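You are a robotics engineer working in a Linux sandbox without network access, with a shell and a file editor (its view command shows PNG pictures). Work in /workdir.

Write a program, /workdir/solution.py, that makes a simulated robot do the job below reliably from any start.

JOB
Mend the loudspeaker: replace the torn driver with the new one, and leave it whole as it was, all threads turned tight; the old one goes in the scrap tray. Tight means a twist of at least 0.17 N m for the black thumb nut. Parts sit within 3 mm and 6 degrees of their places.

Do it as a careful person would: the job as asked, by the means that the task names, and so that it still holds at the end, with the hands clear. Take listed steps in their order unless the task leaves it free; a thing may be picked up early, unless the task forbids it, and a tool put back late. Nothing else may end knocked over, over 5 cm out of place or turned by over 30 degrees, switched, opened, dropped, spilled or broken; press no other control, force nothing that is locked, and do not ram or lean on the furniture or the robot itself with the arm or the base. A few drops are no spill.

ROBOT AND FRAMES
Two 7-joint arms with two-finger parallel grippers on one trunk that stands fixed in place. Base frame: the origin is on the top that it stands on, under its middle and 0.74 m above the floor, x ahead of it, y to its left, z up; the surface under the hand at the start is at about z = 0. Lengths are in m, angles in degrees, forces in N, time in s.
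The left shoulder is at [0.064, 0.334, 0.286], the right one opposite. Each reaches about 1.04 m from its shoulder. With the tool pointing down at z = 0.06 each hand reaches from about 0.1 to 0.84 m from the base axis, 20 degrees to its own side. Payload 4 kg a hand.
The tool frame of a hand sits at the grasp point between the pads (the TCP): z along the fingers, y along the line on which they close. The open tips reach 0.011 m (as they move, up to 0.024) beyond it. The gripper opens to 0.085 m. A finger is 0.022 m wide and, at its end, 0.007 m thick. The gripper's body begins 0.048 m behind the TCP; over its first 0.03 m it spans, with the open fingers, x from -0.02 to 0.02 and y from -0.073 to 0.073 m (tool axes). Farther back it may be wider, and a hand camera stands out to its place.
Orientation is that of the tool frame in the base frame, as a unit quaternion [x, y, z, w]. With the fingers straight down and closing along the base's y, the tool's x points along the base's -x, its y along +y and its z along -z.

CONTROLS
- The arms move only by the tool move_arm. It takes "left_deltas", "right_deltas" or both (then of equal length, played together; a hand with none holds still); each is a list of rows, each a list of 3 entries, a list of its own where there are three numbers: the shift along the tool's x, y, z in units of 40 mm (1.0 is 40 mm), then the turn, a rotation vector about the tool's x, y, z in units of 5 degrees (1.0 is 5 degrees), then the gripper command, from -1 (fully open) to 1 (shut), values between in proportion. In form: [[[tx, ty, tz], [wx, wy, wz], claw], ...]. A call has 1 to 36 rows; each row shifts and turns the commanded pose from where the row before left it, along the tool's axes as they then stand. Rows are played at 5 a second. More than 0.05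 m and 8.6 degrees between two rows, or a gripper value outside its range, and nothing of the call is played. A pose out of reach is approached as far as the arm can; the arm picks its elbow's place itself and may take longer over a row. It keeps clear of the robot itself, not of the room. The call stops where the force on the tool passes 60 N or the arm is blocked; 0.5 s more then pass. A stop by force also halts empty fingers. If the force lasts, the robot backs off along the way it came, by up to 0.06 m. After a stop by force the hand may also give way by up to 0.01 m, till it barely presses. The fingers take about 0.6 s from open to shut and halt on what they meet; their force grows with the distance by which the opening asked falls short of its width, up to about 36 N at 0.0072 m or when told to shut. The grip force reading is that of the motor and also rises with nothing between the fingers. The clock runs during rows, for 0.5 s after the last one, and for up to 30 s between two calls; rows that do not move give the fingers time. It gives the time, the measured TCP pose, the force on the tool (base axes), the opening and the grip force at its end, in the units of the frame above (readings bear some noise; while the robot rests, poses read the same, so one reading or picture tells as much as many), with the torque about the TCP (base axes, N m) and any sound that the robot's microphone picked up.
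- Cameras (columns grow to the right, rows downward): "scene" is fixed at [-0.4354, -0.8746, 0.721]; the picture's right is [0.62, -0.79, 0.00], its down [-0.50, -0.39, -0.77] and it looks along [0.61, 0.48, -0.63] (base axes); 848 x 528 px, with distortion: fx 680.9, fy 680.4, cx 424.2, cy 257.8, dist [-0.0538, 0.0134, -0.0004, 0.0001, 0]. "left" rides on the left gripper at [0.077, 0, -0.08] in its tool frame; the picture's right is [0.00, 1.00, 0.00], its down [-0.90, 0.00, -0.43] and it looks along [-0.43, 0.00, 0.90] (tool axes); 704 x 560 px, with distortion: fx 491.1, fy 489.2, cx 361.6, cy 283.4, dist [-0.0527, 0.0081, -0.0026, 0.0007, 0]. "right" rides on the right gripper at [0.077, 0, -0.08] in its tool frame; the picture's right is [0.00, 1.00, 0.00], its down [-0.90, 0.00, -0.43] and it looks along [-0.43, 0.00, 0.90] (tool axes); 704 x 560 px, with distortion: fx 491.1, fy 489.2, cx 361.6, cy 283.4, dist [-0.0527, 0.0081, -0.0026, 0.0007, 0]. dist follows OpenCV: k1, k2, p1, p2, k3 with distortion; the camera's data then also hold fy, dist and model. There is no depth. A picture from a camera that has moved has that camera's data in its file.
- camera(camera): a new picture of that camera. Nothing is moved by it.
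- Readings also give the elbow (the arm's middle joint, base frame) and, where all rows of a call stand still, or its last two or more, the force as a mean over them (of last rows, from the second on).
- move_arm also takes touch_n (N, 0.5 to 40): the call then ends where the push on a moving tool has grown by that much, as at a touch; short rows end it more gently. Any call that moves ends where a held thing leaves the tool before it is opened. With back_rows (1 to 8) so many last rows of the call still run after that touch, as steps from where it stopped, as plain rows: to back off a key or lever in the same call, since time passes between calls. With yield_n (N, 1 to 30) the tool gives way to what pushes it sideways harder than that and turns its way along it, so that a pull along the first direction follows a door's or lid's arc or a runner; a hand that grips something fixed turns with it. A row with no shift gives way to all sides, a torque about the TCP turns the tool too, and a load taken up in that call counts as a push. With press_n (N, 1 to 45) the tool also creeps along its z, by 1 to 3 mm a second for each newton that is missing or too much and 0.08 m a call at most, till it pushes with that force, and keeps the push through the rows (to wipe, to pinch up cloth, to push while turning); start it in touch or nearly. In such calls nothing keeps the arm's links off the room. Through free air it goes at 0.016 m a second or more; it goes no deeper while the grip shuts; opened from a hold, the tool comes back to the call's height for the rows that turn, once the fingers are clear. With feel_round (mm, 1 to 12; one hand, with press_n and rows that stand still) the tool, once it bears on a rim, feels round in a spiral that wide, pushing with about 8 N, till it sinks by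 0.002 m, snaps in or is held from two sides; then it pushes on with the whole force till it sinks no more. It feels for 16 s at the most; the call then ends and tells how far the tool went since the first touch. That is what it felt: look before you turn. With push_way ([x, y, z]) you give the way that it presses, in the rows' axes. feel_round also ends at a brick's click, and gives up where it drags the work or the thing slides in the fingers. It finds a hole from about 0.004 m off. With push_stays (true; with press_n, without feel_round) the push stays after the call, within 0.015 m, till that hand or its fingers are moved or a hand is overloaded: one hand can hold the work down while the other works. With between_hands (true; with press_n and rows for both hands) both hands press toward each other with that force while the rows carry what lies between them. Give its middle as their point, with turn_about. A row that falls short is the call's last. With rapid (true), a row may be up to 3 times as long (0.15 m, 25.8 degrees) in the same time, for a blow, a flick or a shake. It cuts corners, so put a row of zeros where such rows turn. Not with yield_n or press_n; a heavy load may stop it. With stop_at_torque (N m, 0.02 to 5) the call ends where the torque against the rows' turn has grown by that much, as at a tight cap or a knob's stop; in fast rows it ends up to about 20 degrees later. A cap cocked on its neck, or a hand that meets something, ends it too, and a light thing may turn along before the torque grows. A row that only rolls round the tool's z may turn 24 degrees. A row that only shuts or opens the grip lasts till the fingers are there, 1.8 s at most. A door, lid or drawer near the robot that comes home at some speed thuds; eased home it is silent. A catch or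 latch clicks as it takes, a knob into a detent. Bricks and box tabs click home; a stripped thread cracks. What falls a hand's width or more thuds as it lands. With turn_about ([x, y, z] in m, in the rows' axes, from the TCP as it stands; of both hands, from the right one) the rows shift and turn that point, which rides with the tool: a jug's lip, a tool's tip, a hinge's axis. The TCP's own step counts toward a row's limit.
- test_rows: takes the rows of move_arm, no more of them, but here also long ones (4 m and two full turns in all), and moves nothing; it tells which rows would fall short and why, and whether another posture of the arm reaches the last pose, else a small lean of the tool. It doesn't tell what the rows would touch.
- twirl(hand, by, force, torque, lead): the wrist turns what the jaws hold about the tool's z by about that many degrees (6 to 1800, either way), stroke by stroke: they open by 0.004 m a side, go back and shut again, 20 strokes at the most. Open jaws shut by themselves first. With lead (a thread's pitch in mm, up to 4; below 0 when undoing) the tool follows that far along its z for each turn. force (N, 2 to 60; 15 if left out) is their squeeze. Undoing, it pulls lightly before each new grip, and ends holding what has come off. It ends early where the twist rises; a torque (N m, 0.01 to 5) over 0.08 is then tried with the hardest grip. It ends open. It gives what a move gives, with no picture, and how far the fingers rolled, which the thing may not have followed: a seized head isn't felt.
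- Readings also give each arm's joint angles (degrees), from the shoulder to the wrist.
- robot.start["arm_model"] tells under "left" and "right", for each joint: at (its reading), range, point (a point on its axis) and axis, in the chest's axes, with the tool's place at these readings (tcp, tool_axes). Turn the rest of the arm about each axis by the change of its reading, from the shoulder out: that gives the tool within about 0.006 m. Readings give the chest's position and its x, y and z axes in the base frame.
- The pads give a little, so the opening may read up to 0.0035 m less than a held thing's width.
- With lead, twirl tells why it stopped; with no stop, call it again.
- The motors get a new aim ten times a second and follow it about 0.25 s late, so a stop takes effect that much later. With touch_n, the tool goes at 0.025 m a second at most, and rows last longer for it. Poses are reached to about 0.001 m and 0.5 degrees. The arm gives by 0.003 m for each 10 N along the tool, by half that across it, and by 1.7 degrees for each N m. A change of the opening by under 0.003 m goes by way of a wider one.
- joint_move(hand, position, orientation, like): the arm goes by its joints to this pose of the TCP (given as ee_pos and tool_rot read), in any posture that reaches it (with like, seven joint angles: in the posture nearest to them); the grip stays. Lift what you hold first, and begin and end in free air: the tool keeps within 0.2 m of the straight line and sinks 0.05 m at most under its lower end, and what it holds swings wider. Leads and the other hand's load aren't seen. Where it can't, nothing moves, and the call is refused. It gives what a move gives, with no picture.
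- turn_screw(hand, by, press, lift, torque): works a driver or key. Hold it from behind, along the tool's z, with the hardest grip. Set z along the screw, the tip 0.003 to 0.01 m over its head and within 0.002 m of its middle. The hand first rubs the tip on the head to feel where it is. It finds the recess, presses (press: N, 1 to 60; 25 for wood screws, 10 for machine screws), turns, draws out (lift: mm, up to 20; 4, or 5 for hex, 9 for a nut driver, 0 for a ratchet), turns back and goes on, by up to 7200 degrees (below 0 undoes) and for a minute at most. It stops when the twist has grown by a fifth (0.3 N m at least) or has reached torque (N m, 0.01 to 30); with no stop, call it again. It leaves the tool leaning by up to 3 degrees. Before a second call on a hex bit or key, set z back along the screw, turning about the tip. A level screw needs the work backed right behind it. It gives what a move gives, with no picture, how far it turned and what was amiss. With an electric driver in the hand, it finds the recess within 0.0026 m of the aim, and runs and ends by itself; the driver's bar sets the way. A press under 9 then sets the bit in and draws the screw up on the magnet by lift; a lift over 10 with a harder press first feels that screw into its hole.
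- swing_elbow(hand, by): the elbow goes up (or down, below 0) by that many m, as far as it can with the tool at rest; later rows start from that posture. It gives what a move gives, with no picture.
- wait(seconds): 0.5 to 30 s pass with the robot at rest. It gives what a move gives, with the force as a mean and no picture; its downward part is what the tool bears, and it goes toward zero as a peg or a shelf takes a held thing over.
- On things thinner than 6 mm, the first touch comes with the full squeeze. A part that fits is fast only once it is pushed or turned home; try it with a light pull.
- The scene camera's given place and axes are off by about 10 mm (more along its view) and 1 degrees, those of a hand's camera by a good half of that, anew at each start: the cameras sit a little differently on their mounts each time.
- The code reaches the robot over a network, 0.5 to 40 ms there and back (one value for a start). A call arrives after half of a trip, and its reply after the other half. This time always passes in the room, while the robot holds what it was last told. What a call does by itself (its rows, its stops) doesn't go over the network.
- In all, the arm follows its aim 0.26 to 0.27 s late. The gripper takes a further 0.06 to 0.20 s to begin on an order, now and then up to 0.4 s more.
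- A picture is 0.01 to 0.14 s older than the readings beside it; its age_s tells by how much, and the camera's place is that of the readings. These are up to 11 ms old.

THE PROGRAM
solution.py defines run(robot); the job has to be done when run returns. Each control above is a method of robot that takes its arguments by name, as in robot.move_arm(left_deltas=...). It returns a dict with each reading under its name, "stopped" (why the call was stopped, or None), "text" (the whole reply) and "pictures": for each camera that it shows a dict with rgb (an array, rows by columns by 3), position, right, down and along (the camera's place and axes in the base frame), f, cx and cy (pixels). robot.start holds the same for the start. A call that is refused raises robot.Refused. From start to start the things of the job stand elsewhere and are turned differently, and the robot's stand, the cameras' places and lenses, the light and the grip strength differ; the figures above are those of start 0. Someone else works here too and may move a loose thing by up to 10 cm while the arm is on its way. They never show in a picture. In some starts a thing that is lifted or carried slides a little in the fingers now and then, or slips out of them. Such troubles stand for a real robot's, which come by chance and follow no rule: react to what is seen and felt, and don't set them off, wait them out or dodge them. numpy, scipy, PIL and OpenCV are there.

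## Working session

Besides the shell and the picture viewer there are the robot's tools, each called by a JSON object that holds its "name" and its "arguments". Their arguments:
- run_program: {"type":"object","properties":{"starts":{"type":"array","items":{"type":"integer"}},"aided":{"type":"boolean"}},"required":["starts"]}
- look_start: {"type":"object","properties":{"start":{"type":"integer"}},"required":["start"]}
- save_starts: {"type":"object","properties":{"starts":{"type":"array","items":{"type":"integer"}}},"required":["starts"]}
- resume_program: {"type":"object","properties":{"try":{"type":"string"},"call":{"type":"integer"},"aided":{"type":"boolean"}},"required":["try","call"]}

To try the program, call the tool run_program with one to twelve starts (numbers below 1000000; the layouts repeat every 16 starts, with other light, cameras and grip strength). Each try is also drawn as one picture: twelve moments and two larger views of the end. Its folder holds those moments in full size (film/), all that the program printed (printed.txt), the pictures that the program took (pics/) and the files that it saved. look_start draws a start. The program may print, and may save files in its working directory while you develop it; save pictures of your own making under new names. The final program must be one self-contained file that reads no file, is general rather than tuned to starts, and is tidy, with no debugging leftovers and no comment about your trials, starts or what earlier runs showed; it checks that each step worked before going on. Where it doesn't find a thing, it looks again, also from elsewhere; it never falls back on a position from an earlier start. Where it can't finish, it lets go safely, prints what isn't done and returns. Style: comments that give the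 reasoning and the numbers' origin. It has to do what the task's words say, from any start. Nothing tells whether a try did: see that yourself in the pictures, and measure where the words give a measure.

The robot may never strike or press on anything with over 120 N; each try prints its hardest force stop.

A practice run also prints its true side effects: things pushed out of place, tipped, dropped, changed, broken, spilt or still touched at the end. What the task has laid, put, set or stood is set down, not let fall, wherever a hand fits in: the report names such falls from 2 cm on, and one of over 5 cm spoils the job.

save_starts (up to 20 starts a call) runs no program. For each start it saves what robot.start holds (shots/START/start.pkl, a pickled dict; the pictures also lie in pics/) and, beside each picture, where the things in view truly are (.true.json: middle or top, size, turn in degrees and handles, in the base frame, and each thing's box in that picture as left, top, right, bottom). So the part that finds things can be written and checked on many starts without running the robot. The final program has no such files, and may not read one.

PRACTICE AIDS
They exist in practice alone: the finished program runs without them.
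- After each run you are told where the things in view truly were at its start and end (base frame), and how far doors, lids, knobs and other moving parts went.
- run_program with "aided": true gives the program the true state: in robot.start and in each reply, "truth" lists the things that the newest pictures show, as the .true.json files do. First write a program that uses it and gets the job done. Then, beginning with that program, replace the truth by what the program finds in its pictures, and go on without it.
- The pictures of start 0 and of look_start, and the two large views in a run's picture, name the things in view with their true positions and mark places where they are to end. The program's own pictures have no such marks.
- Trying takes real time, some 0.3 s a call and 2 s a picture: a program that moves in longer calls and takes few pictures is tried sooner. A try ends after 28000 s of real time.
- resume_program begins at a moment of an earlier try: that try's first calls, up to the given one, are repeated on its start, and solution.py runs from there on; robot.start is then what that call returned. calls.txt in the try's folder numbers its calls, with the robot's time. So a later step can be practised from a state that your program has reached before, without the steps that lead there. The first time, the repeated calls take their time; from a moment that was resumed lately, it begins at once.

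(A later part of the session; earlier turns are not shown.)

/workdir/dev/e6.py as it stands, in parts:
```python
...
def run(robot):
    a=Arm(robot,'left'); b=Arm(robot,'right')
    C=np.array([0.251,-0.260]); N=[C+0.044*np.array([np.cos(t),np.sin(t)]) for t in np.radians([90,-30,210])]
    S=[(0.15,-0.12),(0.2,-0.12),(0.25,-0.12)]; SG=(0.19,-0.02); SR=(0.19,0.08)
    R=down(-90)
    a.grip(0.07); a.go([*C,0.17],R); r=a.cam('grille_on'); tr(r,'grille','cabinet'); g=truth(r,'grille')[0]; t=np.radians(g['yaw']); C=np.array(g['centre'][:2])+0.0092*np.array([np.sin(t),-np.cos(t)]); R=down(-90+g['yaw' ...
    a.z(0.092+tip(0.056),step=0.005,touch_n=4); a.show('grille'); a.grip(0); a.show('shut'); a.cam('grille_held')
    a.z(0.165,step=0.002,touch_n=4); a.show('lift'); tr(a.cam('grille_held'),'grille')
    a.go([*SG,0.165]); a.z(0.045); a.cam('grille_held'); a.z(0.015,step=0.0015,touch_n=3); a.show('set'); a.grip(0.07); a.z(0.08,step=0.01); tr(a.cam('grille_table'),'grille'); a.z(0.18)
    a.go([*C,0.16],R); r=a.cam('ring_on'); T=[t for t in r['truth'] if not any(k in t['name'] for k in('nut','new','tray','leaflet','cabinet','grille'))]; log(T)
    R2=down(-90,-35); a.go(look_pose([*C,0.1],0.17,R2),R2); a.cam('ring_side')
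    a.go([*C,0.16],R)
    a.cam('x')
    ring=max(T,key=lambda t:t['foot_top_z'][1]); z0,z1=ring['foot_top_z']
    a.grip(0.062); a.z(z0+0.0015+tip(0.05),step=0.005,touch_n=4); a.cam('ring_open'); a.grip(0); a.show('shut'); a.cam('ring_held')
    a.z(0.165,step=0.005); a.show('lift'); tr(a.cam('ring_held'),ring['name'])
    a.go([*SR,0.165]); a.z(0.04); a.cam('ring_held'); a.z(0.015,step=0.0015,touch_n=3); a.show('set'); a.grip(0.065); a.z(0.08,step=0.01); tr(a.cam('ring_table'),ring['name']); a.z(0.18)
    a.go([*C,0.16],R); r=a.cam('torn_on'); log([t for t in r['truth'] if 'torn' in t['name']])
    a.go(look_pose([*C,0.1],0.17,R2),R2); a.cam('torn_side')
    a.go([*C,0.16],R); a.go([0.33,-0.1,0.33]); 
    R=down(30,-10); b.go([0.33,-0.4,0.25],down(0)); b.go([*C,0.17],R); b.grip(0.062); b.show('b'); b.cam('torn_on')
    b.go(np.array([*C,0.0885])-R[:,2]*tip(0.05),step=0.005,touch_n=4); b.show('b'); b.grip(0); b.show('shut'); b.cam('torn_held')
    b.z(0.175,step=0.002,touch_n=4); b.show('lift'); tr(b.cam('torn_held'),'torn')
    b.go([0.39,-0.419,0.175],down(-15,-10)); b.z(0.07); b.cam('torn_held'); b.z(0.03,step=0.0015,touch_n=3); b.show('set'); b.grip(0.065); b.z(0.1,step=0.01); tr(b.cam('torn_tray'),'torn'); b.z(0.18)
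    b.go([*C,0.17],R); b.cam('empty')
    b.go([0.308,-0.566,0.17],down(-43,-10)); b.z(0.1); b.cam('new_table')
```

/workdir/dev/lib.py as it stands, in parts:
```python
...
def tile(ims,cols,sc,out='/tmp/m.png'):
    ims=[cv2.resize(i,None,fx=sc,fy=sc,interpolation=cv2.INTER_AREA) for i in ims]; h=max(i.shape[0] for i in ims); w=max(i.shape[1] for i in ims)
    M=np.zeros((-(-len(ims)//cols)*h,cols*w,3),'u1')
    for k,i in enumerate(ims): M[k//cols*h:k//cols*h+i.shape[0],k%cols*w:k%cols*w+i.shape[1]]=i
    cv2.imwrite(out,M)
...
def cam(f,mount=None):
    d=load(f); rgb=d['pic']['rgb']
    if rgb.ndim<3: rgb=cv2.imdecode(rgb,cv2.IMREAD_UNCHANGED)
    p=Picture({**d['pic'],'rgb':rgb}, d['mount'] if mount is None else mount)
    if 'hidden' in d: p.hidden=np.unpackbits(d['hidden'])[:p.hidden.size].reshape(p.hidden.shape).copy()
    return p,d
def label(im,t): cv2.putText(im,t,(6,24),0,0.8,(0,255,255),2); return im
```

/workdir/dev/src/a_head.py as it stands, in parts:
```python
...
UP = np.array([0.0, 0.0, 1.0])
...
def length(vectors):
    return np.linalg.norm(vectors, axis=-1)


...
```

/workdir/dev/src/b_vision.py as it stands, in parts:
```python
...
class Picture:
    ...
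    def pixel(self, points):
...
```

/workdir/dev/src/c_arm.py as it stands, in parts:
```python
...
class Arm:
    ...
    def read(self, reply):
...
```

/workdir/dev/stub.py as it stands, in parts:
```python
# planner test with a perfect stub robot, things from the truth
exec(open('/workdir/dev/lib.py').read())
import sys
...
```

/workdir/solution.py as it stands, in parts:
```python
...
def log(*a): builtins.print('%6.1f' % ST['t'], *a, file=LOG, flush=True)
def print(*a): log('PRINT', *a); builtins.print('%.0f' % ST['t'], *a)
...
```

{"name": "run_program", "arguments": {"starts": [112,114,118,121,123,117,124,131,138,143], "aided": true}}

```text
start 112: the program ran to its end; ended at 1681 s after 767 calls; force stops 0; side effects: none; picture: runs/017_start112/film.png
truly, at the start (base frame, m): loudspeaker cabinet middle [0.023, -0.55, 0.051], turned -91.0 degrees; new driver middle [0.156, -0.381, 0.019], turned -56.0 degrees; round grille middle [0.039, -0.551, 0.097], turned -91.0 degrees; black thumb nut middle [0.074, -0.551, 0.104], turned -91.0 degrees; black thumb nut middle [0.007, -0.588, 0.104], turned -91.0 degrees; black thumb nut middle [0.009, -0.512, 0.104], turned -91.0 degrees; scrap tray top [0.184, -0.562, 0.004], turned 98.0 degrees; loudspeaker leaflet middle [0.4, -0.416, 0.133], turned -97.0 degrees; scrap tray middle [0.184, -0.562, 0.013], turned 98.0 degrees; camera bracket middle [0.275, 0.18, 0.045], turned -90.0 degrees
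truly, at the end (base frame, m): loudspeaker cabinet middle [0.023, -0.55, 0.051], turned -91.0 degrees; round grille middle [0.04, -0.55, 0.097], turned -91.0 degrees; black thumb nut middle [0.074, -0.551, 0.104], turned 43.0 degrees; black thumb nut middle [0.008, -0.588, 0.104], turned -11.0 degrees; black thumb nut middle [0.009, -0.512, 0.104], turned -41.0 degrees; torn driver middle [0.183, -0.563, 0.023], turned -105.0 degrees; scrap tray top [0.184, -0.562, 0.004], turned 98.0 degrees; scrap tray middle [0.184, -0.562, 0.013], turned 98.0 degrees; loudspeaker leaflet middle [0.4, -0.416, 0.133], turned -97.0 degrees
1677 The loudspeaker is mended.

start 114: the program ran to its end; ended at 2121 s after 1086 calls; force stops 0; side effects: none; picture: runs/017_start114/film.png
truly, at the start (base frame, m): loudspeaker cabinet middle [0.197, -0.237, 0.051], turned -74.0 degrees; new driver middle [0.164, -0.465, 0.019], turned -129.0 degrees; round grille middle [0.212, -0.233, 0.097], turned -74.0 degrees; black thumb nut middle [0.246, -0.223, 0.104], turned -74.0 degrees; black thumb nut middle [0.193, -0.278, 0.104], turned -74.0 degrees; black thumb nut middle [0.172, -0.205, 0.104], turned -74.0 degrees; scrap tray top [0.419, -0.443, 0.004], turned 0.0 degrees; loudspeaker leaflet middle [0.501, -0.176, 0.133], turned -39.0 degrees; scrap tray middle [0.419, -0.443, 0.013], turned 0.0 degrees
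truly, at the end (base frame, m): loudspeaker cabinet middle [0.197, -0.233, 0.051], turned -80.0 degrees; round grille middle [0.212, -0.231, 0.097], turned -80.0 degrees; black thumb nut middle [0.248, -0.225, 0.104], turned -76.0 degrees; black thumb nut middle [0.22, -0.041, 0.015], turned -172.0 degrees; black thumb nut middle [0.176, -0.198, 0.104], turned 7.0 degrees; torn driver middle [0.418, -0.445, 0.023], turned 26.0 degrees; scrap tray top [0.419, -0.443, 0.004], turned 0.0 degrees; loudspeaker leaflet middle [0.501, -0.176, 0.133], turned -39.0 degrees
389 Trying to take off nut 1: nut 1 is not seen on the table
609 Trying to take off nut 2: nut 2 is not seen on the table
1125 Trying to put the spacer ring in its place: the spacer ring will not go in
2084 Trying to screw on nut 3: nut 3 is not in the fingers as it should be
2089 Trying to screw on nut 3: nut 3 is not in the fingers as it should be
2093 Trying to screw on nut 3: nut 3 is not in the fingers as it should be
2098 Trying to screw on nut 3: nut 3 is not in the fingers as it should be
2098 Not done: screw on nut 3
2117 Trying to take the hands away: nut 3 is not seen on the table

start 118: the program ran to its end; ended at 1613 s after 721 calls; force stops 0; side effects: none; picture: runs/017_start118/film.png
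truly, at the start (base frame, m): loudspeaker cabinet middle [0.209, -0.282, 0.051], turned -52.0 degrees; new driver middle [0.23, -0.502, 0.019], turned -67.0 degrees; round grille middle [0.221, -0.273, 0.097], turned -52.0 degrees; black thumb nut middle [0.249, -0.251, 0.104], turned -52.0 degrees; black thumb nut middle [0.221, -0.322, 0.104], turned -52.0 degrees; black thumb nut middle [0.173, -0.262, 0.104], turned -52.0 degrees; scrap tray top [0.382, -0.382, 0.004], turned -45.0 degrees; loudspeaker leaflet middle [0.341, -0.016, 0.133], turned -44.0 degrees; scrap tray middle [0.382, -0.382, 0.013], turned -45.0 degrees
truly, at the end (base frame, m): loudspeaker cabinet middle [0.212, -0.283, 0.051], turned -53.0 degrees; round grille middle [0.226, -0.273, 0.097], turned -53.0 degrees; black thumb nut middle [0.253, -0.252, 0.104], turned 52.0 degrees; black thumb nut middle [0.021, -0.14, 0.015], turned 97.0 degrees; black thumb nut middle [0.181, -0.121, 0.015], turned 4.0 degrees; torn driver middle [0.382, -0.382, 0.023], turned -11.0 degrees; scrap tray top [0.382, -0.382, 0.004], turned -45.0 degrees; loudspeaker leaflet middle [0.341, -0.016, 0.133], turned -44.0 degrees; scrap tray middle [0.382, -0.382, 0.013], turned -45.0 degrees
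1222 Trying to screw on nut 1: the left arm fell short
1579 Trying to screw on nut 2: nut 2 is not in the fingers as it should be
1584 Trying to screw on nut 2: nut 2 is not in the fingers as it should be
1588 Trying to screw on nut 2: nut 2 is not in the fingers as it should be
1593 Trying to screw on nut 2: nut 2 is not in the fingers as it should be
1593 Not done: screw on nut 2; screw on nut 3

start 121: the program ran to its end; ended at 2613 s after 1256 calls; force stops 0; side effects: none; picture: runs/017_start121/film.png
truly, at the start (base frame, m): loudspeaker cabinet middle [0.232, -0.284, 0.051], turned -54.0 degrees; new driver middle [0.262, -0.516, 0.019], turned -11.0 degrees; round grille middle [0.245, -0.275, 0.097], turned -54.0 degrees; black thumb nut middle [0.273, -0.254, 0.104], turned -54.0 degrees; black thumb nut middle [0.242, -0.323, 0.104], turned -54.0 degrees; black thumb nut middle [0.197, -0.262, 0.104], turned -54.0 degrees; scrap tray top [0.391, -0.425, 0.004], turned 159.0 degrees; scrap tray middle [0.391, -0.425, 0.013], turned 159.0 degrees; loudspeaker leaflet middle [0.509, -0.19, 0.133], turned -46.0 degrees
truly, at the end (base frame, m): loudspeaker cabinet middle [0.238, -0.281, 0.051], turned -53.0 degrees; round grille middle [0.25, -0.272, 0.097], turned -53.0 degrees; black thumb nut middle [0.278, -0.25, 0.104], turned 80.0 degrees; black thumb nut middle [0.203, -0.26, 0.104], turned -76.0 degrees; black thumb nut middle [0.239, -0.1, 0.011], turned -120.0 degrees; torn driver middle [0.39, -0.427, 0.023], turned 3.0 degrees; scrap tray top [0.391, -0.425, 0.004], turned 159.0 degrees; loudspeaker leaflet middle [0.537, -0.14, 0.133], turned -60.0 degrees
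665 Trying to take off nut 2: it left the fingers
2312 Trying to screw on nut 3: nut 3 is not to be seen
2604 Trying to screw on nut 3: stopped in row 1 (left hand): the arm was blocked (upper arm on something outside); the commanded pose is now the measured one
2608 Trying to screw on nut 3: stopped in row 5 (left hand): the arm was blocked (upper arm on something outside); the commanded pose is now the measured one
2611 Trying to screw on nut 3: stopped in row 5 (left hand): the arm was blocked (upper arm on something outside); the commanded pose is now the measured one
2611 Not done: screw on nut 3

start 123: the program ran to its end; ended at 1453 s after 764 calls; force stops 0; side effects: none; picture: runs/017_start123/film.png
truly, at the start (base frame, m): loudspeaker cabinet middle [0.096, -0.167, 0.051], turned 144.0 degrees; new driver middle [0.168, 0.041, 0.019], turned 89.0 degrees; round grille middle [0.087, -0.18, 0.097], turned 144.0 degrees; black thumb nut middle [0.066, -0.208, 0.104], turned 144.0 degrees; black thumb nut middle [0.074, -0.132, 0.104], turned 144.0 degrees; black thumb nut middle [0.136, -0.177, 0.104], turned 144.0 degrees; scrap tray top [0.126, 0.169, 0.004], turned 37.0 degrees; red end stop middle [0.22, -0.62, 0.007], turned 90.0 degrees; red end stop middle [0.22, -0.68, 0.007], turned 90.0 degrees; silver thumb nut middle [0.22, -0.75, 0.009], turned 90.0 degrees; wrist camera middle [0.11, -0.65, 0.014], turned 90.0 degrees
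truly, at the end (base frame, m): loudspeaker cabinet middle [0.093, -0.168, 0.051], turned 143.0 degrees; new driver middle [0.168, 0.041, 0.019], turned 89.0 degrees; round grille middle [0.083, -0.181, 0.097], turned 143.0 degrees; black thumb nut middle [0.22, -0.082, 0.015], turned 142.0 degrees; black thumb nut middle [0.071, -0.134, 0.104], turned 144.0 degrees; black thumb nut middle [0.132, -0.179, 0.104], turned 144.0 degrees; scrap tray top [0.126, 0.169, 0.004], turned 37.0 degrees; camera bracket middle [-0.025, -0.73, 0.045], turned 90.0 degrees; green circuit card middle [-0.024, -0.805, 0.031], turned 90.0 degrees; orange finger middle [0.06, -0.745, 0.037], turned 90.0 degrees; slotted parts holder middle [-0.025, -0.77, 0.012], turned 90.0 degrees; orange finger middle [0.06, -0.815, 0.037], turned 90.0 degrees; wrist camera middle [0.11, -0.65, 0.014], turned 90.0 degrees; scrap tray middle [0.126, 0.169, 0.013], turned 37.0 degrees; rubber fingertip middle [0.14, -0.75, 0.012], turned 90.0 degrees; gripper leaflet middle [-0.209, -0.99, 0.133], turned 90.0 degrees
433 Trying to take off nut 1: no arm gets there
695 Trying to take off nut 1: no arm gets there
947 Trying to take off nut 1: no arm gets there
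1428 Trying to take off nut 1: nut 1 is not in the fingers as it should be
1428 Not done: take off nut 1; take off nut 2; take off nut 3; put the grille on the table; put the spacer ring on the table; put the torn driver in the scrap tray; put the new driver in its place; put the spacer ring in its place; put the grille in its place; screw on nut 1; screw on nut 2; screw on nut 3

start 117: the program ran to its end; ended at 961 s after 397 calls; force stops 0; side effects: none; picture: runs/017_start117/film.png
truly, at the start (base frame, m): loudspeaker cabinet middle [0.161, 0.154, 0.051], turned 77.0 degrees; new driver middle [0.016, 0.11, 0.019], turned -139.0 degrees; round grille middle [0.146, 0.157, 0.097], turned 77.0 degrees; black thumb nut middle [0.111, 0.165, 0.104], turned 77.0 degrees; black thumb nut middle [0.184, 0.187, 0.104], turned 77.0 degrees; black thumb nut middle [0.167, 0.113, 0.104], turned 77.0 degrees; scrap tray top [0.223, 0.416, 0.004], turned -60.0 degrees; scrap tray middle [0.223, 0.416, 0.013], turned -60.0 degrees
truly, at the end (base frame, m): loudspeaker cabinet middle [0.161, 0.154, 0.051], turned 77.0 degrees; new driver middle [0.016, 0.11, 0.019], turned -139.0 degrees; red spacer ring middle [0.22, -0.16, 0.007], turned -109.0 degrees; round grille middle [0.091, -0.157, 0.012], turned 92.0 degrees; black thumb nut middle [0.222, -0.018, 0.015], turned -47.0 degrees; black thumb nut middle [0.179, 0.02, 0.015], turned -121.0 degrees; black thumb nut middle [0.221, -0.079, 0.015], turned -167.0 degrees; torn driver middle [0.224, 0.417, 0.023], turned 82.0 degrees; scrap tray top [0.223, 0.416, 0.004], turned -60.0 degrees; loudspeaker leaflet middle [-0.172, 0.105, 0.133], turned 91.0 degrees; scrap tray middle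 [0.223, 0.416, 0.013], turned -60.0 degrees
920 Trying to put the new driver in its place: the fingers met something beside the new driver
932 Trying to put the new driver in its place: the fingers met something beside the new driver
944 Trying to put the new driver in its place: the fingers met something beside the new driver
957 Trying to put the new driver in its place: the fingers met something beside the new driver
957 Not done: put the new driver in its place; put the spacer ring in its place; put the grille in its place; screw on nut 1; screw on nut 2; screw on nut 3

start 124: the program ran to its end; ended at 1955 s after 939 calls; force stops 0; side effects: none; picture: runs/017_start124/film.png
truly, at the start (base frame, m): loudspeaker cabinet middle [0.239, -0.253, 0.051], turned -41.0 degrees; new driver middle [0.155, -0.367, 0.019], turned 93.0 degrees; round grille middle [0.249, -0.241, 0.097], turned -41.0 degrees; black thumb nut middle [0.273, -0.214, 0.104], turned -41.0 degrees; black thumb nut middle [0.258, -0.289, 0.104], turned -41.0 degrees; black thumb nut middle [0.201, -0.239, 0.104], turned -41.0 degrees; scrap tray top [0.382, -0.382, 0.004], turned -45.0 degrees; loudspeaker leaflet middle [0.373, -0.022, 0.133], turned -36.0 degrees; scrap tray middle [0.382, -0.382, 0.013], turned -45.0 degrees
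truly, at the end (base frame, m): loudspeaker cabinet middle [0.24, -0.247, 0.051], turned -44.0 degrees; round grille middle [0.252, -0.236, 0.097], turned -43.0 degrees; black thumb nut middle [0.275, -0.21, 0.104], turned 101.0 degrees; black thumb nut middle [0.258, -0.284, 0.104], turned 55.0 degrees; black thumb nut middle [0.202, -0.232, 0.104], turned -40.0 degrees; torn driver middle [0.383, -0.383, 0.023], turned -11.0 degrees; scrap tray top [0.382, -0.382, 0.004], turned -45.0 degrees; scrap tray middle [0.382, -0.382, 0.013], turned -45.0 degrees; loudspeaker leaflet middle [0.373, -0.022, 0.133], turned -36.0 degrees
1951 The loudspeaker is mended.

start 131: the program ran to its end; ended at 2045 s after 1142 calls; force stops 0; side effects: none; picture: runs/017_start131/film.png
truly, at the start (base frame, m): loudspeaker cabinet middle [0.207, -0.256, 0.051], turned -101.0 degrees; new driver middle [0.265, -0.481, 0.019], turned 165.0 degrees; round grille middle [0.222, -0.259, 0.097], turned -101.0 degrees; black thumb nut middle [0.257, -0.266, 0.104], turned -101.0 degrees; black thumb nut middle [0.185, -0.291, 0.104], turned -101.0 degrees; black thumb nut middle [0.199, -0.216, 0.104], turned -101.0 degrees; scrap tray top [0.407, -0.414, 0.004], turned 83.0 degrees; loudspeaker leaflet middle [0.5, -0.138, 0.133], turned -39.0 degrees; scrap tray middle [0.407, -0.414, 0.013], turned 83.0 degrees
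truly, at the end (base frame, m): loudspeaker cabinet middle [0.207, -0.255, 0.051], turned -101.0 degrees; round grille middle [0.221, -0.258, 0.097], turned -101.0 degrees; black thumb nut middle [0.257, -0.265, 0.104], turned -11.0 degrees; black thumb nut middle [0.198, -0.101, 0.015], turned -60.0 degrees; torn driver middle [0.407, -0.413, 0.023], turned 45.0 degrees; loudspeaker leaflet middle [0.5, -0.138, 0.133], turned -39.0 degrees
802 Trying to take off nut 3: nut 3 is not seen on the table
2012 Trying to screw on nut 3: nut 3 is not in the fingers as it should be
2016 Trying to screw on nut 3: nut 3 is not in the fingers as it should be
2021 Trying to screw on nut 3: nut 3 is not in the fingers as it should be
2026 Trying to screw on nut 3: nut 3 is not in the fingers as it should be
2026 Not done: screw on nut 3

start 138: the program ran to its end; ended at 2299 s after 1218 calls; force stops 0; side effects: none; picture: runs/017_start138/film.png
truly, at the start (base frame, m): loudspeaker cabinet middle [0.218, -0.225, 0.051], turned -103.0 degrees; new driver middle [0.268, -0.507, 0.019], turned 34.0 degrees; round grille middle [0.233, -0.228, 0.097], turned -103.0 degrees; black thumb nut middle [0.267, -0.236, 0.104], turned -103.0 degrees; black thumb nut middle [0.194, -0.258, 0.104], turned -103.0 degrees; black thumb nut middle [0.212, -0.184, 0.104], turned -103.0 degrees; scrap tray top [0.453, -0.453, 0.004], turned -45.0 degrees; loudspeaker leaflet middle [0.499, -0.185, 0.133], turned -46.0 degrees; scrap tray middle [0.453, -0.453, 0.013], turned -45.0 degrees
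truly, at the end (base frame, m): loudspeaker cabinet middle [0.221, -0.224, 0.051], turned -105.0 degrees; round grille middle [0.237, -0.228, 0.097], turned -105.0 degrees; black thumb nut middle [0.27, -0.237, 0.104], turned 56.0 degrees; black thumb nut middle [0.197, -0.257, 0.104], turned 78.0 degrees; black thumb nut middle [0.216, -0.184, 0.104], turned 32.0 degrees; torn driver middle [0.457, -0.449, 0.023], turned -73.0 degrees; scrap tray top [0.453, -0.453, 0.004], turned -45.0 degrees; scrap tray middle [0.453, -0.453, 0.013], turned -45.0 degrees
865 Trying to take off nut 3: nut 3 is not seen on the table
1080 Trying to put the spacer ring in its place: the spacer ring is not seen in its place
1660 Trying to screw on nut 2: it left the fingers
1942 Trying to screw on nut 3: the left arm fell short
2295 The loudspeaker is mended.

start 143: the program ran to its end; ended at 2336 s after 1280 calls; force stops 0; side effects: none; picture: runs/017_start143/film.png
truly, at the start (base frame, m): loudspeaker cabinet middle [0.236, -0.25, 0.051], turned -98.0 degrees; new driver middle [0.374, -0.647, 0.019], turned 60.0 degrees; round grille middle [0.251, -0.252, 0.097], turned -98.0 degrees; black thumb nut middle [0.286, -0.257, 0.104], turned -98.0 degrees; black thumb nut middle [0.215, -0.285, 0.104], turned -98.0 degrees; black thumb nut middle [0.226, -0.21, 0.104], turned -98.0 degrees; scrap tray top [0.444, -0.4, 0.004], turned -154.0 degrees; loudspeaker leaflet middle [0.533, -0.177, 0.133], turned -40.0 degrees; scrap tray middle [0.444, -0.4, 0.013], turned -154.0 degrees
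truly, at the end (base frame, m): loudspeaker cabinet middle [0.25, -0.262, 0.051], turned -113.0 degrees; round grille middle [0.264, -0.267, 0.097], turned -113.0 degrees; black thumb nut middle [0.297, -0.281, 0.104], turned -120.0 degrees; black thumb nut middle [0.222, -0.291, 0.104], turned -81.0 degrees; black thumb nut middle [0.251, -0.221, 0.104], turned 28.0 degrees; torn driver middle [0.444, -0.401, 0.023], turned -87.0 degrees; scrap tray top [0.444, -0.4, 0.004], turned -154.0 degrees; scrap tray middle [0.444, -0.4, 0.013], turned -154.0 degrees; loudspeaker leaflet middle [0.533, -0.177, 0.133], turned -40.0 degrees
826 Trying to take off nut 3: nut 3 is not seen on the table
1871 Trying to screw on nut 2: it left the fingers
2333 The loudspeaker is mended.
```

```bash
cd /workdir; cat > dev/lg.sh <<'E'
#!/bin/sh
# lg.sh RUN_START t0 t1 [exclude]
awk -v a=$2 -v b=$3 '$1+0>=a && $1+0<=b' /workdir/runs/$(echo $1 | sed 's/_/_start/')/log.txt | grep -v -e "${4:-XXXX}" | sed 's/  */ /g' | cut -c1-${W:-150}
E
chmod +x dev/lg.sh; grep -h 'see_hold nut\|see_part nut' runs/017_start{114,118,131,143}/log.txt | sed 's/  */ /g' | cut -c1-135 | awk '{print}' | head -90
```

```text
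 371.4 see_hold nut 1 [0.96 0.84] foot-plan [-0.5 -0.2 -1. ] dtilt -1.2 w 0.0248 | err [-1. 0. -0.9] yaw 79.0 tilt 0
 380.8 see_hold nut 1 [0.85 0.55] foot-plan [-0.8 -0. -1.2] dtilt 0.0 w 0.0248 | err [-0.8 1.5 -0.6] yaw -25.0 tilt 1
 389.2 see_part nut 1 False [1. 0.4] [220. -40. 0.] | err [0. 1. 0.] yaw -26.0 tilt 0
 587.8 see_hold nut 2 [0.8 0.94] foot-plan [-0.2 -0.2 -1.3] dtilt -0.0 w 0.0246 | err [-0.3 0.1 0.3] yaw 135.0 tilt 1
 601.4 see_hold nut 2 [0.84 0.32] foot-plan [-1.2 -0.3 0.1] dtilt -0.3 w 0.0246 | err [ 0.3 1.3 -0.9] yaw -46.0 tilt 1
 609.1 see_part nut 2 False [1. 0.32] [280. 40. 0.] | err [-1. 0. 0.] yaw -47.0 tilt 0
 823.4 see_hold nut 3 [0.76 1. ] foot-plan [-0.5 -0.1 -0.3] dtilt 1.7 w 0.0245 | err [-0.2 -1. -0.3] yaw -33.0 tilt 3
 834.5 see_hold nut 3 [0.89 0.81] foot-plan [ 0.2 -0.2 -0.6] dtilt -0.0 w 0.0243 | err [-0.9 1. -0.2] yaw -167.0 tilt 1
 842.8 see_part nut 3 True [1. 0.8] [ 362.5 -322.7 0. ] | err [-0.5 0.3 0. ] yaw -167.0 tilt 0
1187.6 see_part nut 1 True [1. 0.88] [219.6 -40.2 0. ] | err [-0.4 0.8 0. ] yaw -26.0 tilt 0
1197.8 see_hold nut 1 [0.88 0.94] foot-plan [ 0.3 -0.1 -1.5] dtilt -0.0 w 0.0242 | err [-0.7 -0.2 -0.3] yaw -27.0 tilt 0
1202.4 see_hold nut 1 [0.79 0.84] foot-plan [ 0.2 -0.1 -1.5] dtilt -0.0 w 0.0242 | err [-0.2 -0.4 -0. ] yaw -26.0 tilt 0
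1204.2 see_hold nut 1 [0.74 0.94] foot-plan [ 0. -0.2 -0.9] dtilt -1.0 w 0.0242 | err [-1.2 0. -1.1] yaw -26.0 tilt 1
1563.6 see_part nut 2 False [1. 0.28] [280. 40. 0.] | err [-1. 0. 0.] yaw -47.0 tilt 0
1576.5 see_part nut 2 False [0.99 0.32] [280.5 39.8 0. ] | err [-0.5 -0.2 0. ] yaw -47.0 tilt 0
1589.3 see_part nut 2 False [0.99 0.28] [280.7 39.8 0. ] | err [-0.3 -0.2 0. ] yaw -47.0 tilt 0
1602.1 see_part nut 2 False [1. 0.36] [280.7 39.9 0. ] | err [-0.3 -0.1 0. ] yaw -47.0 tilt 0
1614.7 see_part nut 2 False [1. 0.44] [280.6 39.6 0. ] | err [-0.4 -0.4 0. ] yaw -47.0 tilt 0
1627.5 see_part nut 2 False [1. 0.2] [280.4 39.7 0. ] | err [-0.6 -0.3 0. ] yaw -47.0 tilt 0
1640.2 see_part nut 2 False [1. 0.24] [280.6 39.8 0. ] | err [-0.4 -0.2 0. ] yaw -47.0 tilt 0
1653.0 see_part nut 2 False [1. 0.29] [280.5 39.6 0. ] | err [-0.5 -0.4 0. ] yaw -47.0 tilt 0
1665.7 see_part nut 2 False [1. 0.32] [280.5 39.8 0. ] | err [-0.5 -0.2 0. ] yaw -47.0 tilt 0
1678.4 see_part nut 2 False [1. 0.24] [280.6 39.6 0. ] | err [-0.4 -0.4 0. ] yaw -47.0 tilt 0
1691.1 see_part nut 2 False [1. 0.32] [280.4 39.7 0. ] | err [-0.6 -0.3 0. ] yaw -47.0 tilt 0
1703.8 see_part nut 2 False [1. 0.32] [280.4 39.7 0. ] | err [-0.6 -0.3 0. ] yaw -47.0 tilt 0
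1716.7 see_part nut 2 False [1. 0.28] [280.6 39.6 0. ] | err [-0.4 -0.4 0. ] yaw -47.0 tilt 0
1729.4 see_part nut 2 False [1. 0.24] [280.8 39.8 0. ] | err [-0.2 -0.2 0. ] yaw -47.0 tilt 0
1742.2 see_part nut 2 True [1. 0.48] [280.6 39.8 0. ] | err [-0.4 -0.2 0. ] yaw -47.0 tilt 0
1752.2 see_hold nut 2 [0.9 0.6] foot-plan [-1.5 -0.1 0.3] dtilt -1.0 w 0.0247 | err [ 0.2 0.6 -1.3] yaw -47.0 tilt 0
1761.4 see_hold nut 2 [0.88 0.93] foot-plan [-1.9 -0.1 0.2] dtilt -0.0 w 0.0247 | err [-1.4 0.5 -0.7] yaw 52.0 tilt 1
1763.2 see_hold nut 2 [0.86 1. ] foot-plan [-2. -0.2 0.2] dtilt -0.0 w 0.0247 | err [-1.5 0.4 -0.8] yaw 52.0 tilt 1
2066.6 see_part nut 3 True [1. 0.68] [ 362.6 -323.1 0. ] | err [-0.4 -0.1 0. ] yaw -167.0 tilt 0
2076.6 see_hold nut 3 [0.93 0.6 ] foot-plan [-1.2 0. 1.1] dtilt -1.0 w 0.0248 | err [-0.5 1.3 -1. ] yaw -167.0 tilt 0
2109.2 see_hold nut 3 [0.91 0.63] foot-plan [-1.5 0. 0.9] dtilt 0.0 w 0.0248 | err [-0.2 0.9 -1.4] yaw -172.0 tilt 1
2116.9 see_part nut 3 False [1. 0.36] [220. -40. 0.] | err [0. 1. 0.] yaw -172.0 tilt 0
 384.2 see_hold nut 1 [0.92 0.79] foot-plan [-1.1 -0. -0.8] dtilt -2.9 w 0.0244 | err [-0.4 -0.5 -2.1] yaw 80.0 tilt 1
 391.2 see_hold nut 1 [0.9 1. ] foot-plan [-2. -0. -1.4] dtilt 0.0 w 0.0244 | err [-1. 0.6 -1. ] yaw 8.0 tilt 2
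 398.8 see_part nut 1 True [1. 0.88] [ 183.1 -121.8 0. ] | err [0.1 0.2 0. ] yaw 8.0 tilt 0
 598.8 see_hold nut 2 [0.89 1. ] foot-plan [-0.1 -0.1 -1.3] dtilt 0.0 w 0.024 | err [-0.2 -0.4 0.4] yaw 125.0 tilt 0
 609.5 see_hold nut 2 [0.76 0.97] foot-plan [-0.2 -0.1 -1.3] dtilt -0.0 w 0.024 | err [0.2 0. 0.2] yaw 4.0 tilt 0
 616.8 see_part nut 2 True [1. 0.75] [ 100.2 -160.2 0. ] | err [ 0.2 -0.2 0. ] yaw 4.0 tilt 0
 807.6 see_hold nut 3 [0.9 1. ] foot-plan [-0. -0.1 -1. ] dtilt 0.0 w 0.0248 | err [ 0.2 -0.5 -0.1] yaw -114.0 tilt 0
 819.5 see_hold nut 3 [0.85 0.57] foot-plan [-1. 0. 0.7] dtilt -1.2 w 0.0248 | err [ 0.1 0.9 -1.6] yaw 98.0 tilt 0
 827.1 see_part nut 3 True [1. 0.54] [ 20.7 -140.7 0. ] | err [-0.3 -0.7 0. ] yaw 97.0 tilt 0
1060.6 see_part nut 1 False [1. 0.42] [ 183.1 -121.8 0. ] | err [0.1 0.2 0. ] yaw 8.0 tilt 0
1125.1 see_part nut 1 False [1. 0.38] [ 183.1 -122.4 0. ] | err [ 0.1 -0.4 0. ] yaw 8.0 tilt 0
1166.7 see_part nut 1 False [1. 0.33] [ 182.7 -122. 0. ] | err [-0.3 -0. 0. ] yaw 8.0 tilt 0
1277.3 see_part nut 1 False [1. 0.25] [ 183.1 -122.3 0. ] | err [ 0.1 -0.3 0. ] yaw 8.0 tilt 0
1290.0 see_part nut 1 True [1. 0.5] [ 183.3 -122.2 0. ] | err [ 0.3 -0.2 0. ] yaw 8.0 tilt 0
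1299.8 see_hold nut 1 [0.95 0.57] foot-plan [-0.7 0.1 2.3] dtilt -1.1 w 0.0246 | err [ 0.5 1.2 -1.5] yaw 8.0 tilt 0
1308.9 see_hold nut 1 [0.95 0.89] foot-plan [-1.2 -0. 2.1] dtilt 0.1 w 0.0246 | err [-1.6 0.4 -1.7] yaw 91.0 tilt 1
1310.6 see_hold nut 1 [0.95 0.93] foot-plan [-1.2 -0.1 2.1] dtilt -0.0 w 0.0246 | err [-1.2 -0.3 -1.8] yaw 91.0 tilt 1
1562.0 see_part nut 2 True [1. 0.75] [ 100.5 -160.2 0. ] | err [ 0.5 -0.2 0. ] yaw 4.0 tilt 0
1571.8 see_hold nut 2 [0.87 0.89] foot-plan [-2.8 0. 3.2] dtilt -1.4 w 0.024 | err [-1.3 0.6 -1.9] yaw 4.0 tilt 0
1601.7 see_hold nut 2 [0.89 1. ] foot-plan [-3.3 -0. 3. ] dtilt -0.0 w 0.024 | err [-0.6 1.1 -1.3] yaw 4.0 tilt 1
1609.3 see_part nut 2 True [1. 0.83] [ 180.9 -121.3 0. ] | err [-0.1 -0.3 0. ] yaw 4.0 tilt 0
 365.4 see_hold nut 1 [0.78 0.74] foot-plan [-0.2 -0.4 -0.7] dtilt -0.8 w 0.0248 | err [-0.9 0.1 -1.2] yaw 78.0 tilt 0
 373.2 see_hold nut 1 [0.99 0.94] foot-plan [-0.4 -0.3 -0.9] dtilt -0.0 w 0.0248 | err [ 0.3 0.2 -1.4] yaw -6.0 tilt 1
 380.4 see_part nut 1 True [1. 0.84] [ 199. -102. 0.] | err [-0. -1. 0.] yaw -6.0 tilt 0
 568.9 see_hold nut 2 [0.78 1. ] foot-plan [-0.5 -0.3 -1.1] dtilt -0.0 w 0.0248 | err [-0.6 -0.6 -0.7] yaw -162.0 tilt 0
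 579.1 see_hold nut 2 [0.91 1. ] foot-plan [-0.5 -0.3 -1.1] dtilt -0.0 w 0.0248 | err [-0.2 -0.2 -0.7] yaw 74.0 tilt 0
 586.4 see_part nut 2 True [1. 0.8] [ 361.4 -260.7 0. ] | err [ 0.4 -0.7 0. ] yaw 74.0 tilt 0
 775.9 see_hold nut 3 [0.74 1. ] foot-plan [ 0.1 -0.3 -0.9] dtilt 0.0 w 0.0247 | err [-0.4 -0. 0.2] yaw 83.0 tilt 0
 794.1 see_hold nut 3 [0.94 0.55] foot-plan [-0.9 -0.3 0.9] dtilt -0.9 w 0.0247 | err [ 0.5 0.4 -2. ] yaw -71.0 tilt 0
 801.8 see_part nut 3 False [1. 0.36] [220. -20. 0.] | err [0. 1. 0.] yaw -70.0 tilt 0
1050.6 see_part nut 1 True [1. 0.92] [ 199.2 -102. 0. ] | err [ 0.2 -1. 0. ] yaw -6.0 tilt 0
1060.4 see_hold nut 1 [0.64 1. ] foot-plan [-0.1 -0.2 0.5] dtilt 0.0 w 0.0242 | err [ 0.8 -0.1 0.4] yaw -6.0 tilt 0
1064.7 see_hold nut 1 [0.92 0.97] foot-plan [-1.5 -0.2 3. ] dtilt -1.1 w 0.0242 | err [-1.3 -0.4 -2.6] yaw 36.0 tilt 0
1066.4 see_hold nut 1 [0.68 1. ] foot-plan [-1.9 -0.3 2.8] dtilt 0.0 w 0.0242 | err [-1.2 -0.1 -1.7] yaw 36.0 tilt 1
1539.6 see_part nut 2 True [1. 0.84] [ 361.3 -260.7 0. ] | err [ 0.3 -0.7 0. ] yaw 74.0 tilt 0
1549.5 see_hold nut 2 [0.82 0.94] foot-plan [-0.7 -0.3 1.3] dtilt -0.0 w 0.0249 | err [0.8 0.4 0. ] yaw 74.0 tilt 0
1553.8 see_hold nut 2 [0.8 0.9] foot-plan [-0.7 -0.3 1.3] dtilt -0.0 w 0.0249 | err [ 0.6 -0.2 0.2] yaw 70.0 tilt 1
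1555.4 see_hold nut 2 [0.8 0.9] foot-plan [-0.7 -0.3 1.3] dtilt -0.0 w 0.0249 | err [ 0.4 -0.4 -0.4] yaw 70.0 tilt 0
1994.3 see_part nut 3 True [1. 0.5] [220.5 -21.6 0. ] | err [ 0.5 -0.6 0. ] yaw -70.0 tilt 0
2003.9 see_hold nut 3 [0.86 0.53] foot-plan [-1.2 -0.2 2.7] dtilt -1.0 w 0.0245 | err [ 0.6 0.9 -1.5] yaw -70.0 tilt 0
2034.2 see_hold nut 3 [0.87 0.77] foot-plan [-1.5 -0.3 2.5] dtilt -0.0 w 0.0245 | err [-0.1 1.1 -2.1] yaw -60.0 tilt 1
2041.5 see_part nut 3 True [1. 0.8] [ 199.1 -101.5 0. ] | err [ 1.1 -0.5 0. ] yaw -60.0 tilt 0
 316.7 see_hold nut 1 [0.98 0.86] foot-plan [-0.8 -0. 0.2] dtilt -0.0 w 0.0249 | err [ 0.8 -1.4 -0.4] yaw 0.0 tilt 1
 328.5 see_hold nut 1 [0.97 0.79] foot-plan [-0.8 -0. 0.2] dtilt -0.0 w 0.0249 | err [-0.1 -0.7 -0.7] yaw -53.0 tilt 1
 336.3 see_part nut 1 True [1. 0.78] [239.9 -0.2 0. ] | err [-0.1 -1.2 0. ] yaw -54.0 tilt 0
 593.5 see_hold nut 2 [1. 0.72] foot-plan [-0.6 -0.1 -0.8] dtilt -0.0 w 0.0244 | err [-0.7 -0.5 -0.4] yaw 132.0 tilt 0
 600.7 see_hold nut 2 [1. 0.97] foot-plan [-0.7 -0.1 -0.8] dtilt -0.0 w 0.0244 | err [-0.5 -0.1 -0.3] yaw 48.0 tilt 0
 608.7 see_part nut 2 True [1. 0.96] [221.1 -81.4 0. ] | err [ 0.1 -0.4 0. ] yaw 49.0 tilt 0
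 805.0 see_hold nut 3 [1. 1.] foot-plan [ 0.3 -0.1 -1. ] dtilt -0.0 w 0.0241 | err [ 0.3 -0.5 -0.5] yaw 46.0 tilt 0
 818.0 see_hold nut 3 [0.9 0.57] foot-plan [-0.1 0. -0.1] dtilt -0.9 w 0.0241 | err [ 0.5 0.5 -0.6] yaw -122.0 tilt 0
 825.9 see_part nut 3 False [1. 0.38] [ 400. -280. 0.] | err [-1. 1. 0.] yaw -122.0 tilt 0
1095.3 see_part nut 1 True [1. 0.87] [239.9 -0.1 0. ] | err [-0.1 -1.1 0. ] yaw -54.0 tilt 0
1105.1 see_hold nut 1 [0.8 0.89] foot-plan [-0.3 -0.1 0.8] dtilt 0.0 w 0.0249 | err [ 0.6 -1. 0.6] yaw -54.0 tilt 0
1110.3 see_hold nut 1 [0.76 0.93] foot-plan [-0.3 -0. 0.8] dtilt -0.0 w 0.0249 | err [ 0.7 -1.1 0.6] yaw -65.0 tilt 0
1112.0 see_hold nut 1 [0.82 0.96] foot-plan [-1.3 -0. 2.8] dtilt -1.2 w 0.0249 | err [-0.2 -0.4 -1.4] yaw -65.0 tilt 0
```

```bash
cd /workdir; cat > /tmp/c.py <<'E'
exec(open('/workdir/dev/lib.py').read())
ims=[]
def crop(f,near):
    p,d=cam('/workdir/runs/017_start'+f)
    ts=[t for t in d['truth'] if t['name']=='black thumb nut']; t=min(ts,key=lambda t:length(np.array(t['centre'])-d['p']))
    ft=np.r_[t['centre'][:2],t['foot_top_z'][0]]; u=np.rint(p.pixel(ft+UP*0.022)).astype(int); r=int(0.024*491/length(ft+UP*0.03-p.place))
    im=(255*(p.data['rgb'][:,:,::-1]/255.)**0.55).astype('u1'); im=cv2.copyMakeBorder(im,200,200,200,200,0)[u[1]-r+200:u[1]+r+200,u[0]-r+200:u[0]+r+200]
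    ims.append(label(cv2.resize(im,(280,280),interpolation=cv2.INTER_CUBIC),f[:14].replace('/cam_',' ')))
for f in ['114/cam_0389.2*','114/cam_0609.1*','114/cam_1627.5*','114/cam_0842.8*','118/cam_1277.3*','131/cam_0801.8*','114/cam_0601.4*','114/cam_2084*','114/cam_2098*','118/cam_1579*','118/cam_1593*','131/cam_2012*','131/cam_1064.7*','143/cam_1112.0*','118/cam_1571.8*']:
    try: crop(f,None)
    except Exception as e: print(f,e)
tile(ims,5,1)
E
python3 /tmp/c.py
```

```text
114/cam_2098* list index out of range
118/cam_1579* list index out of range
118/cam_1593* list index out of range
```

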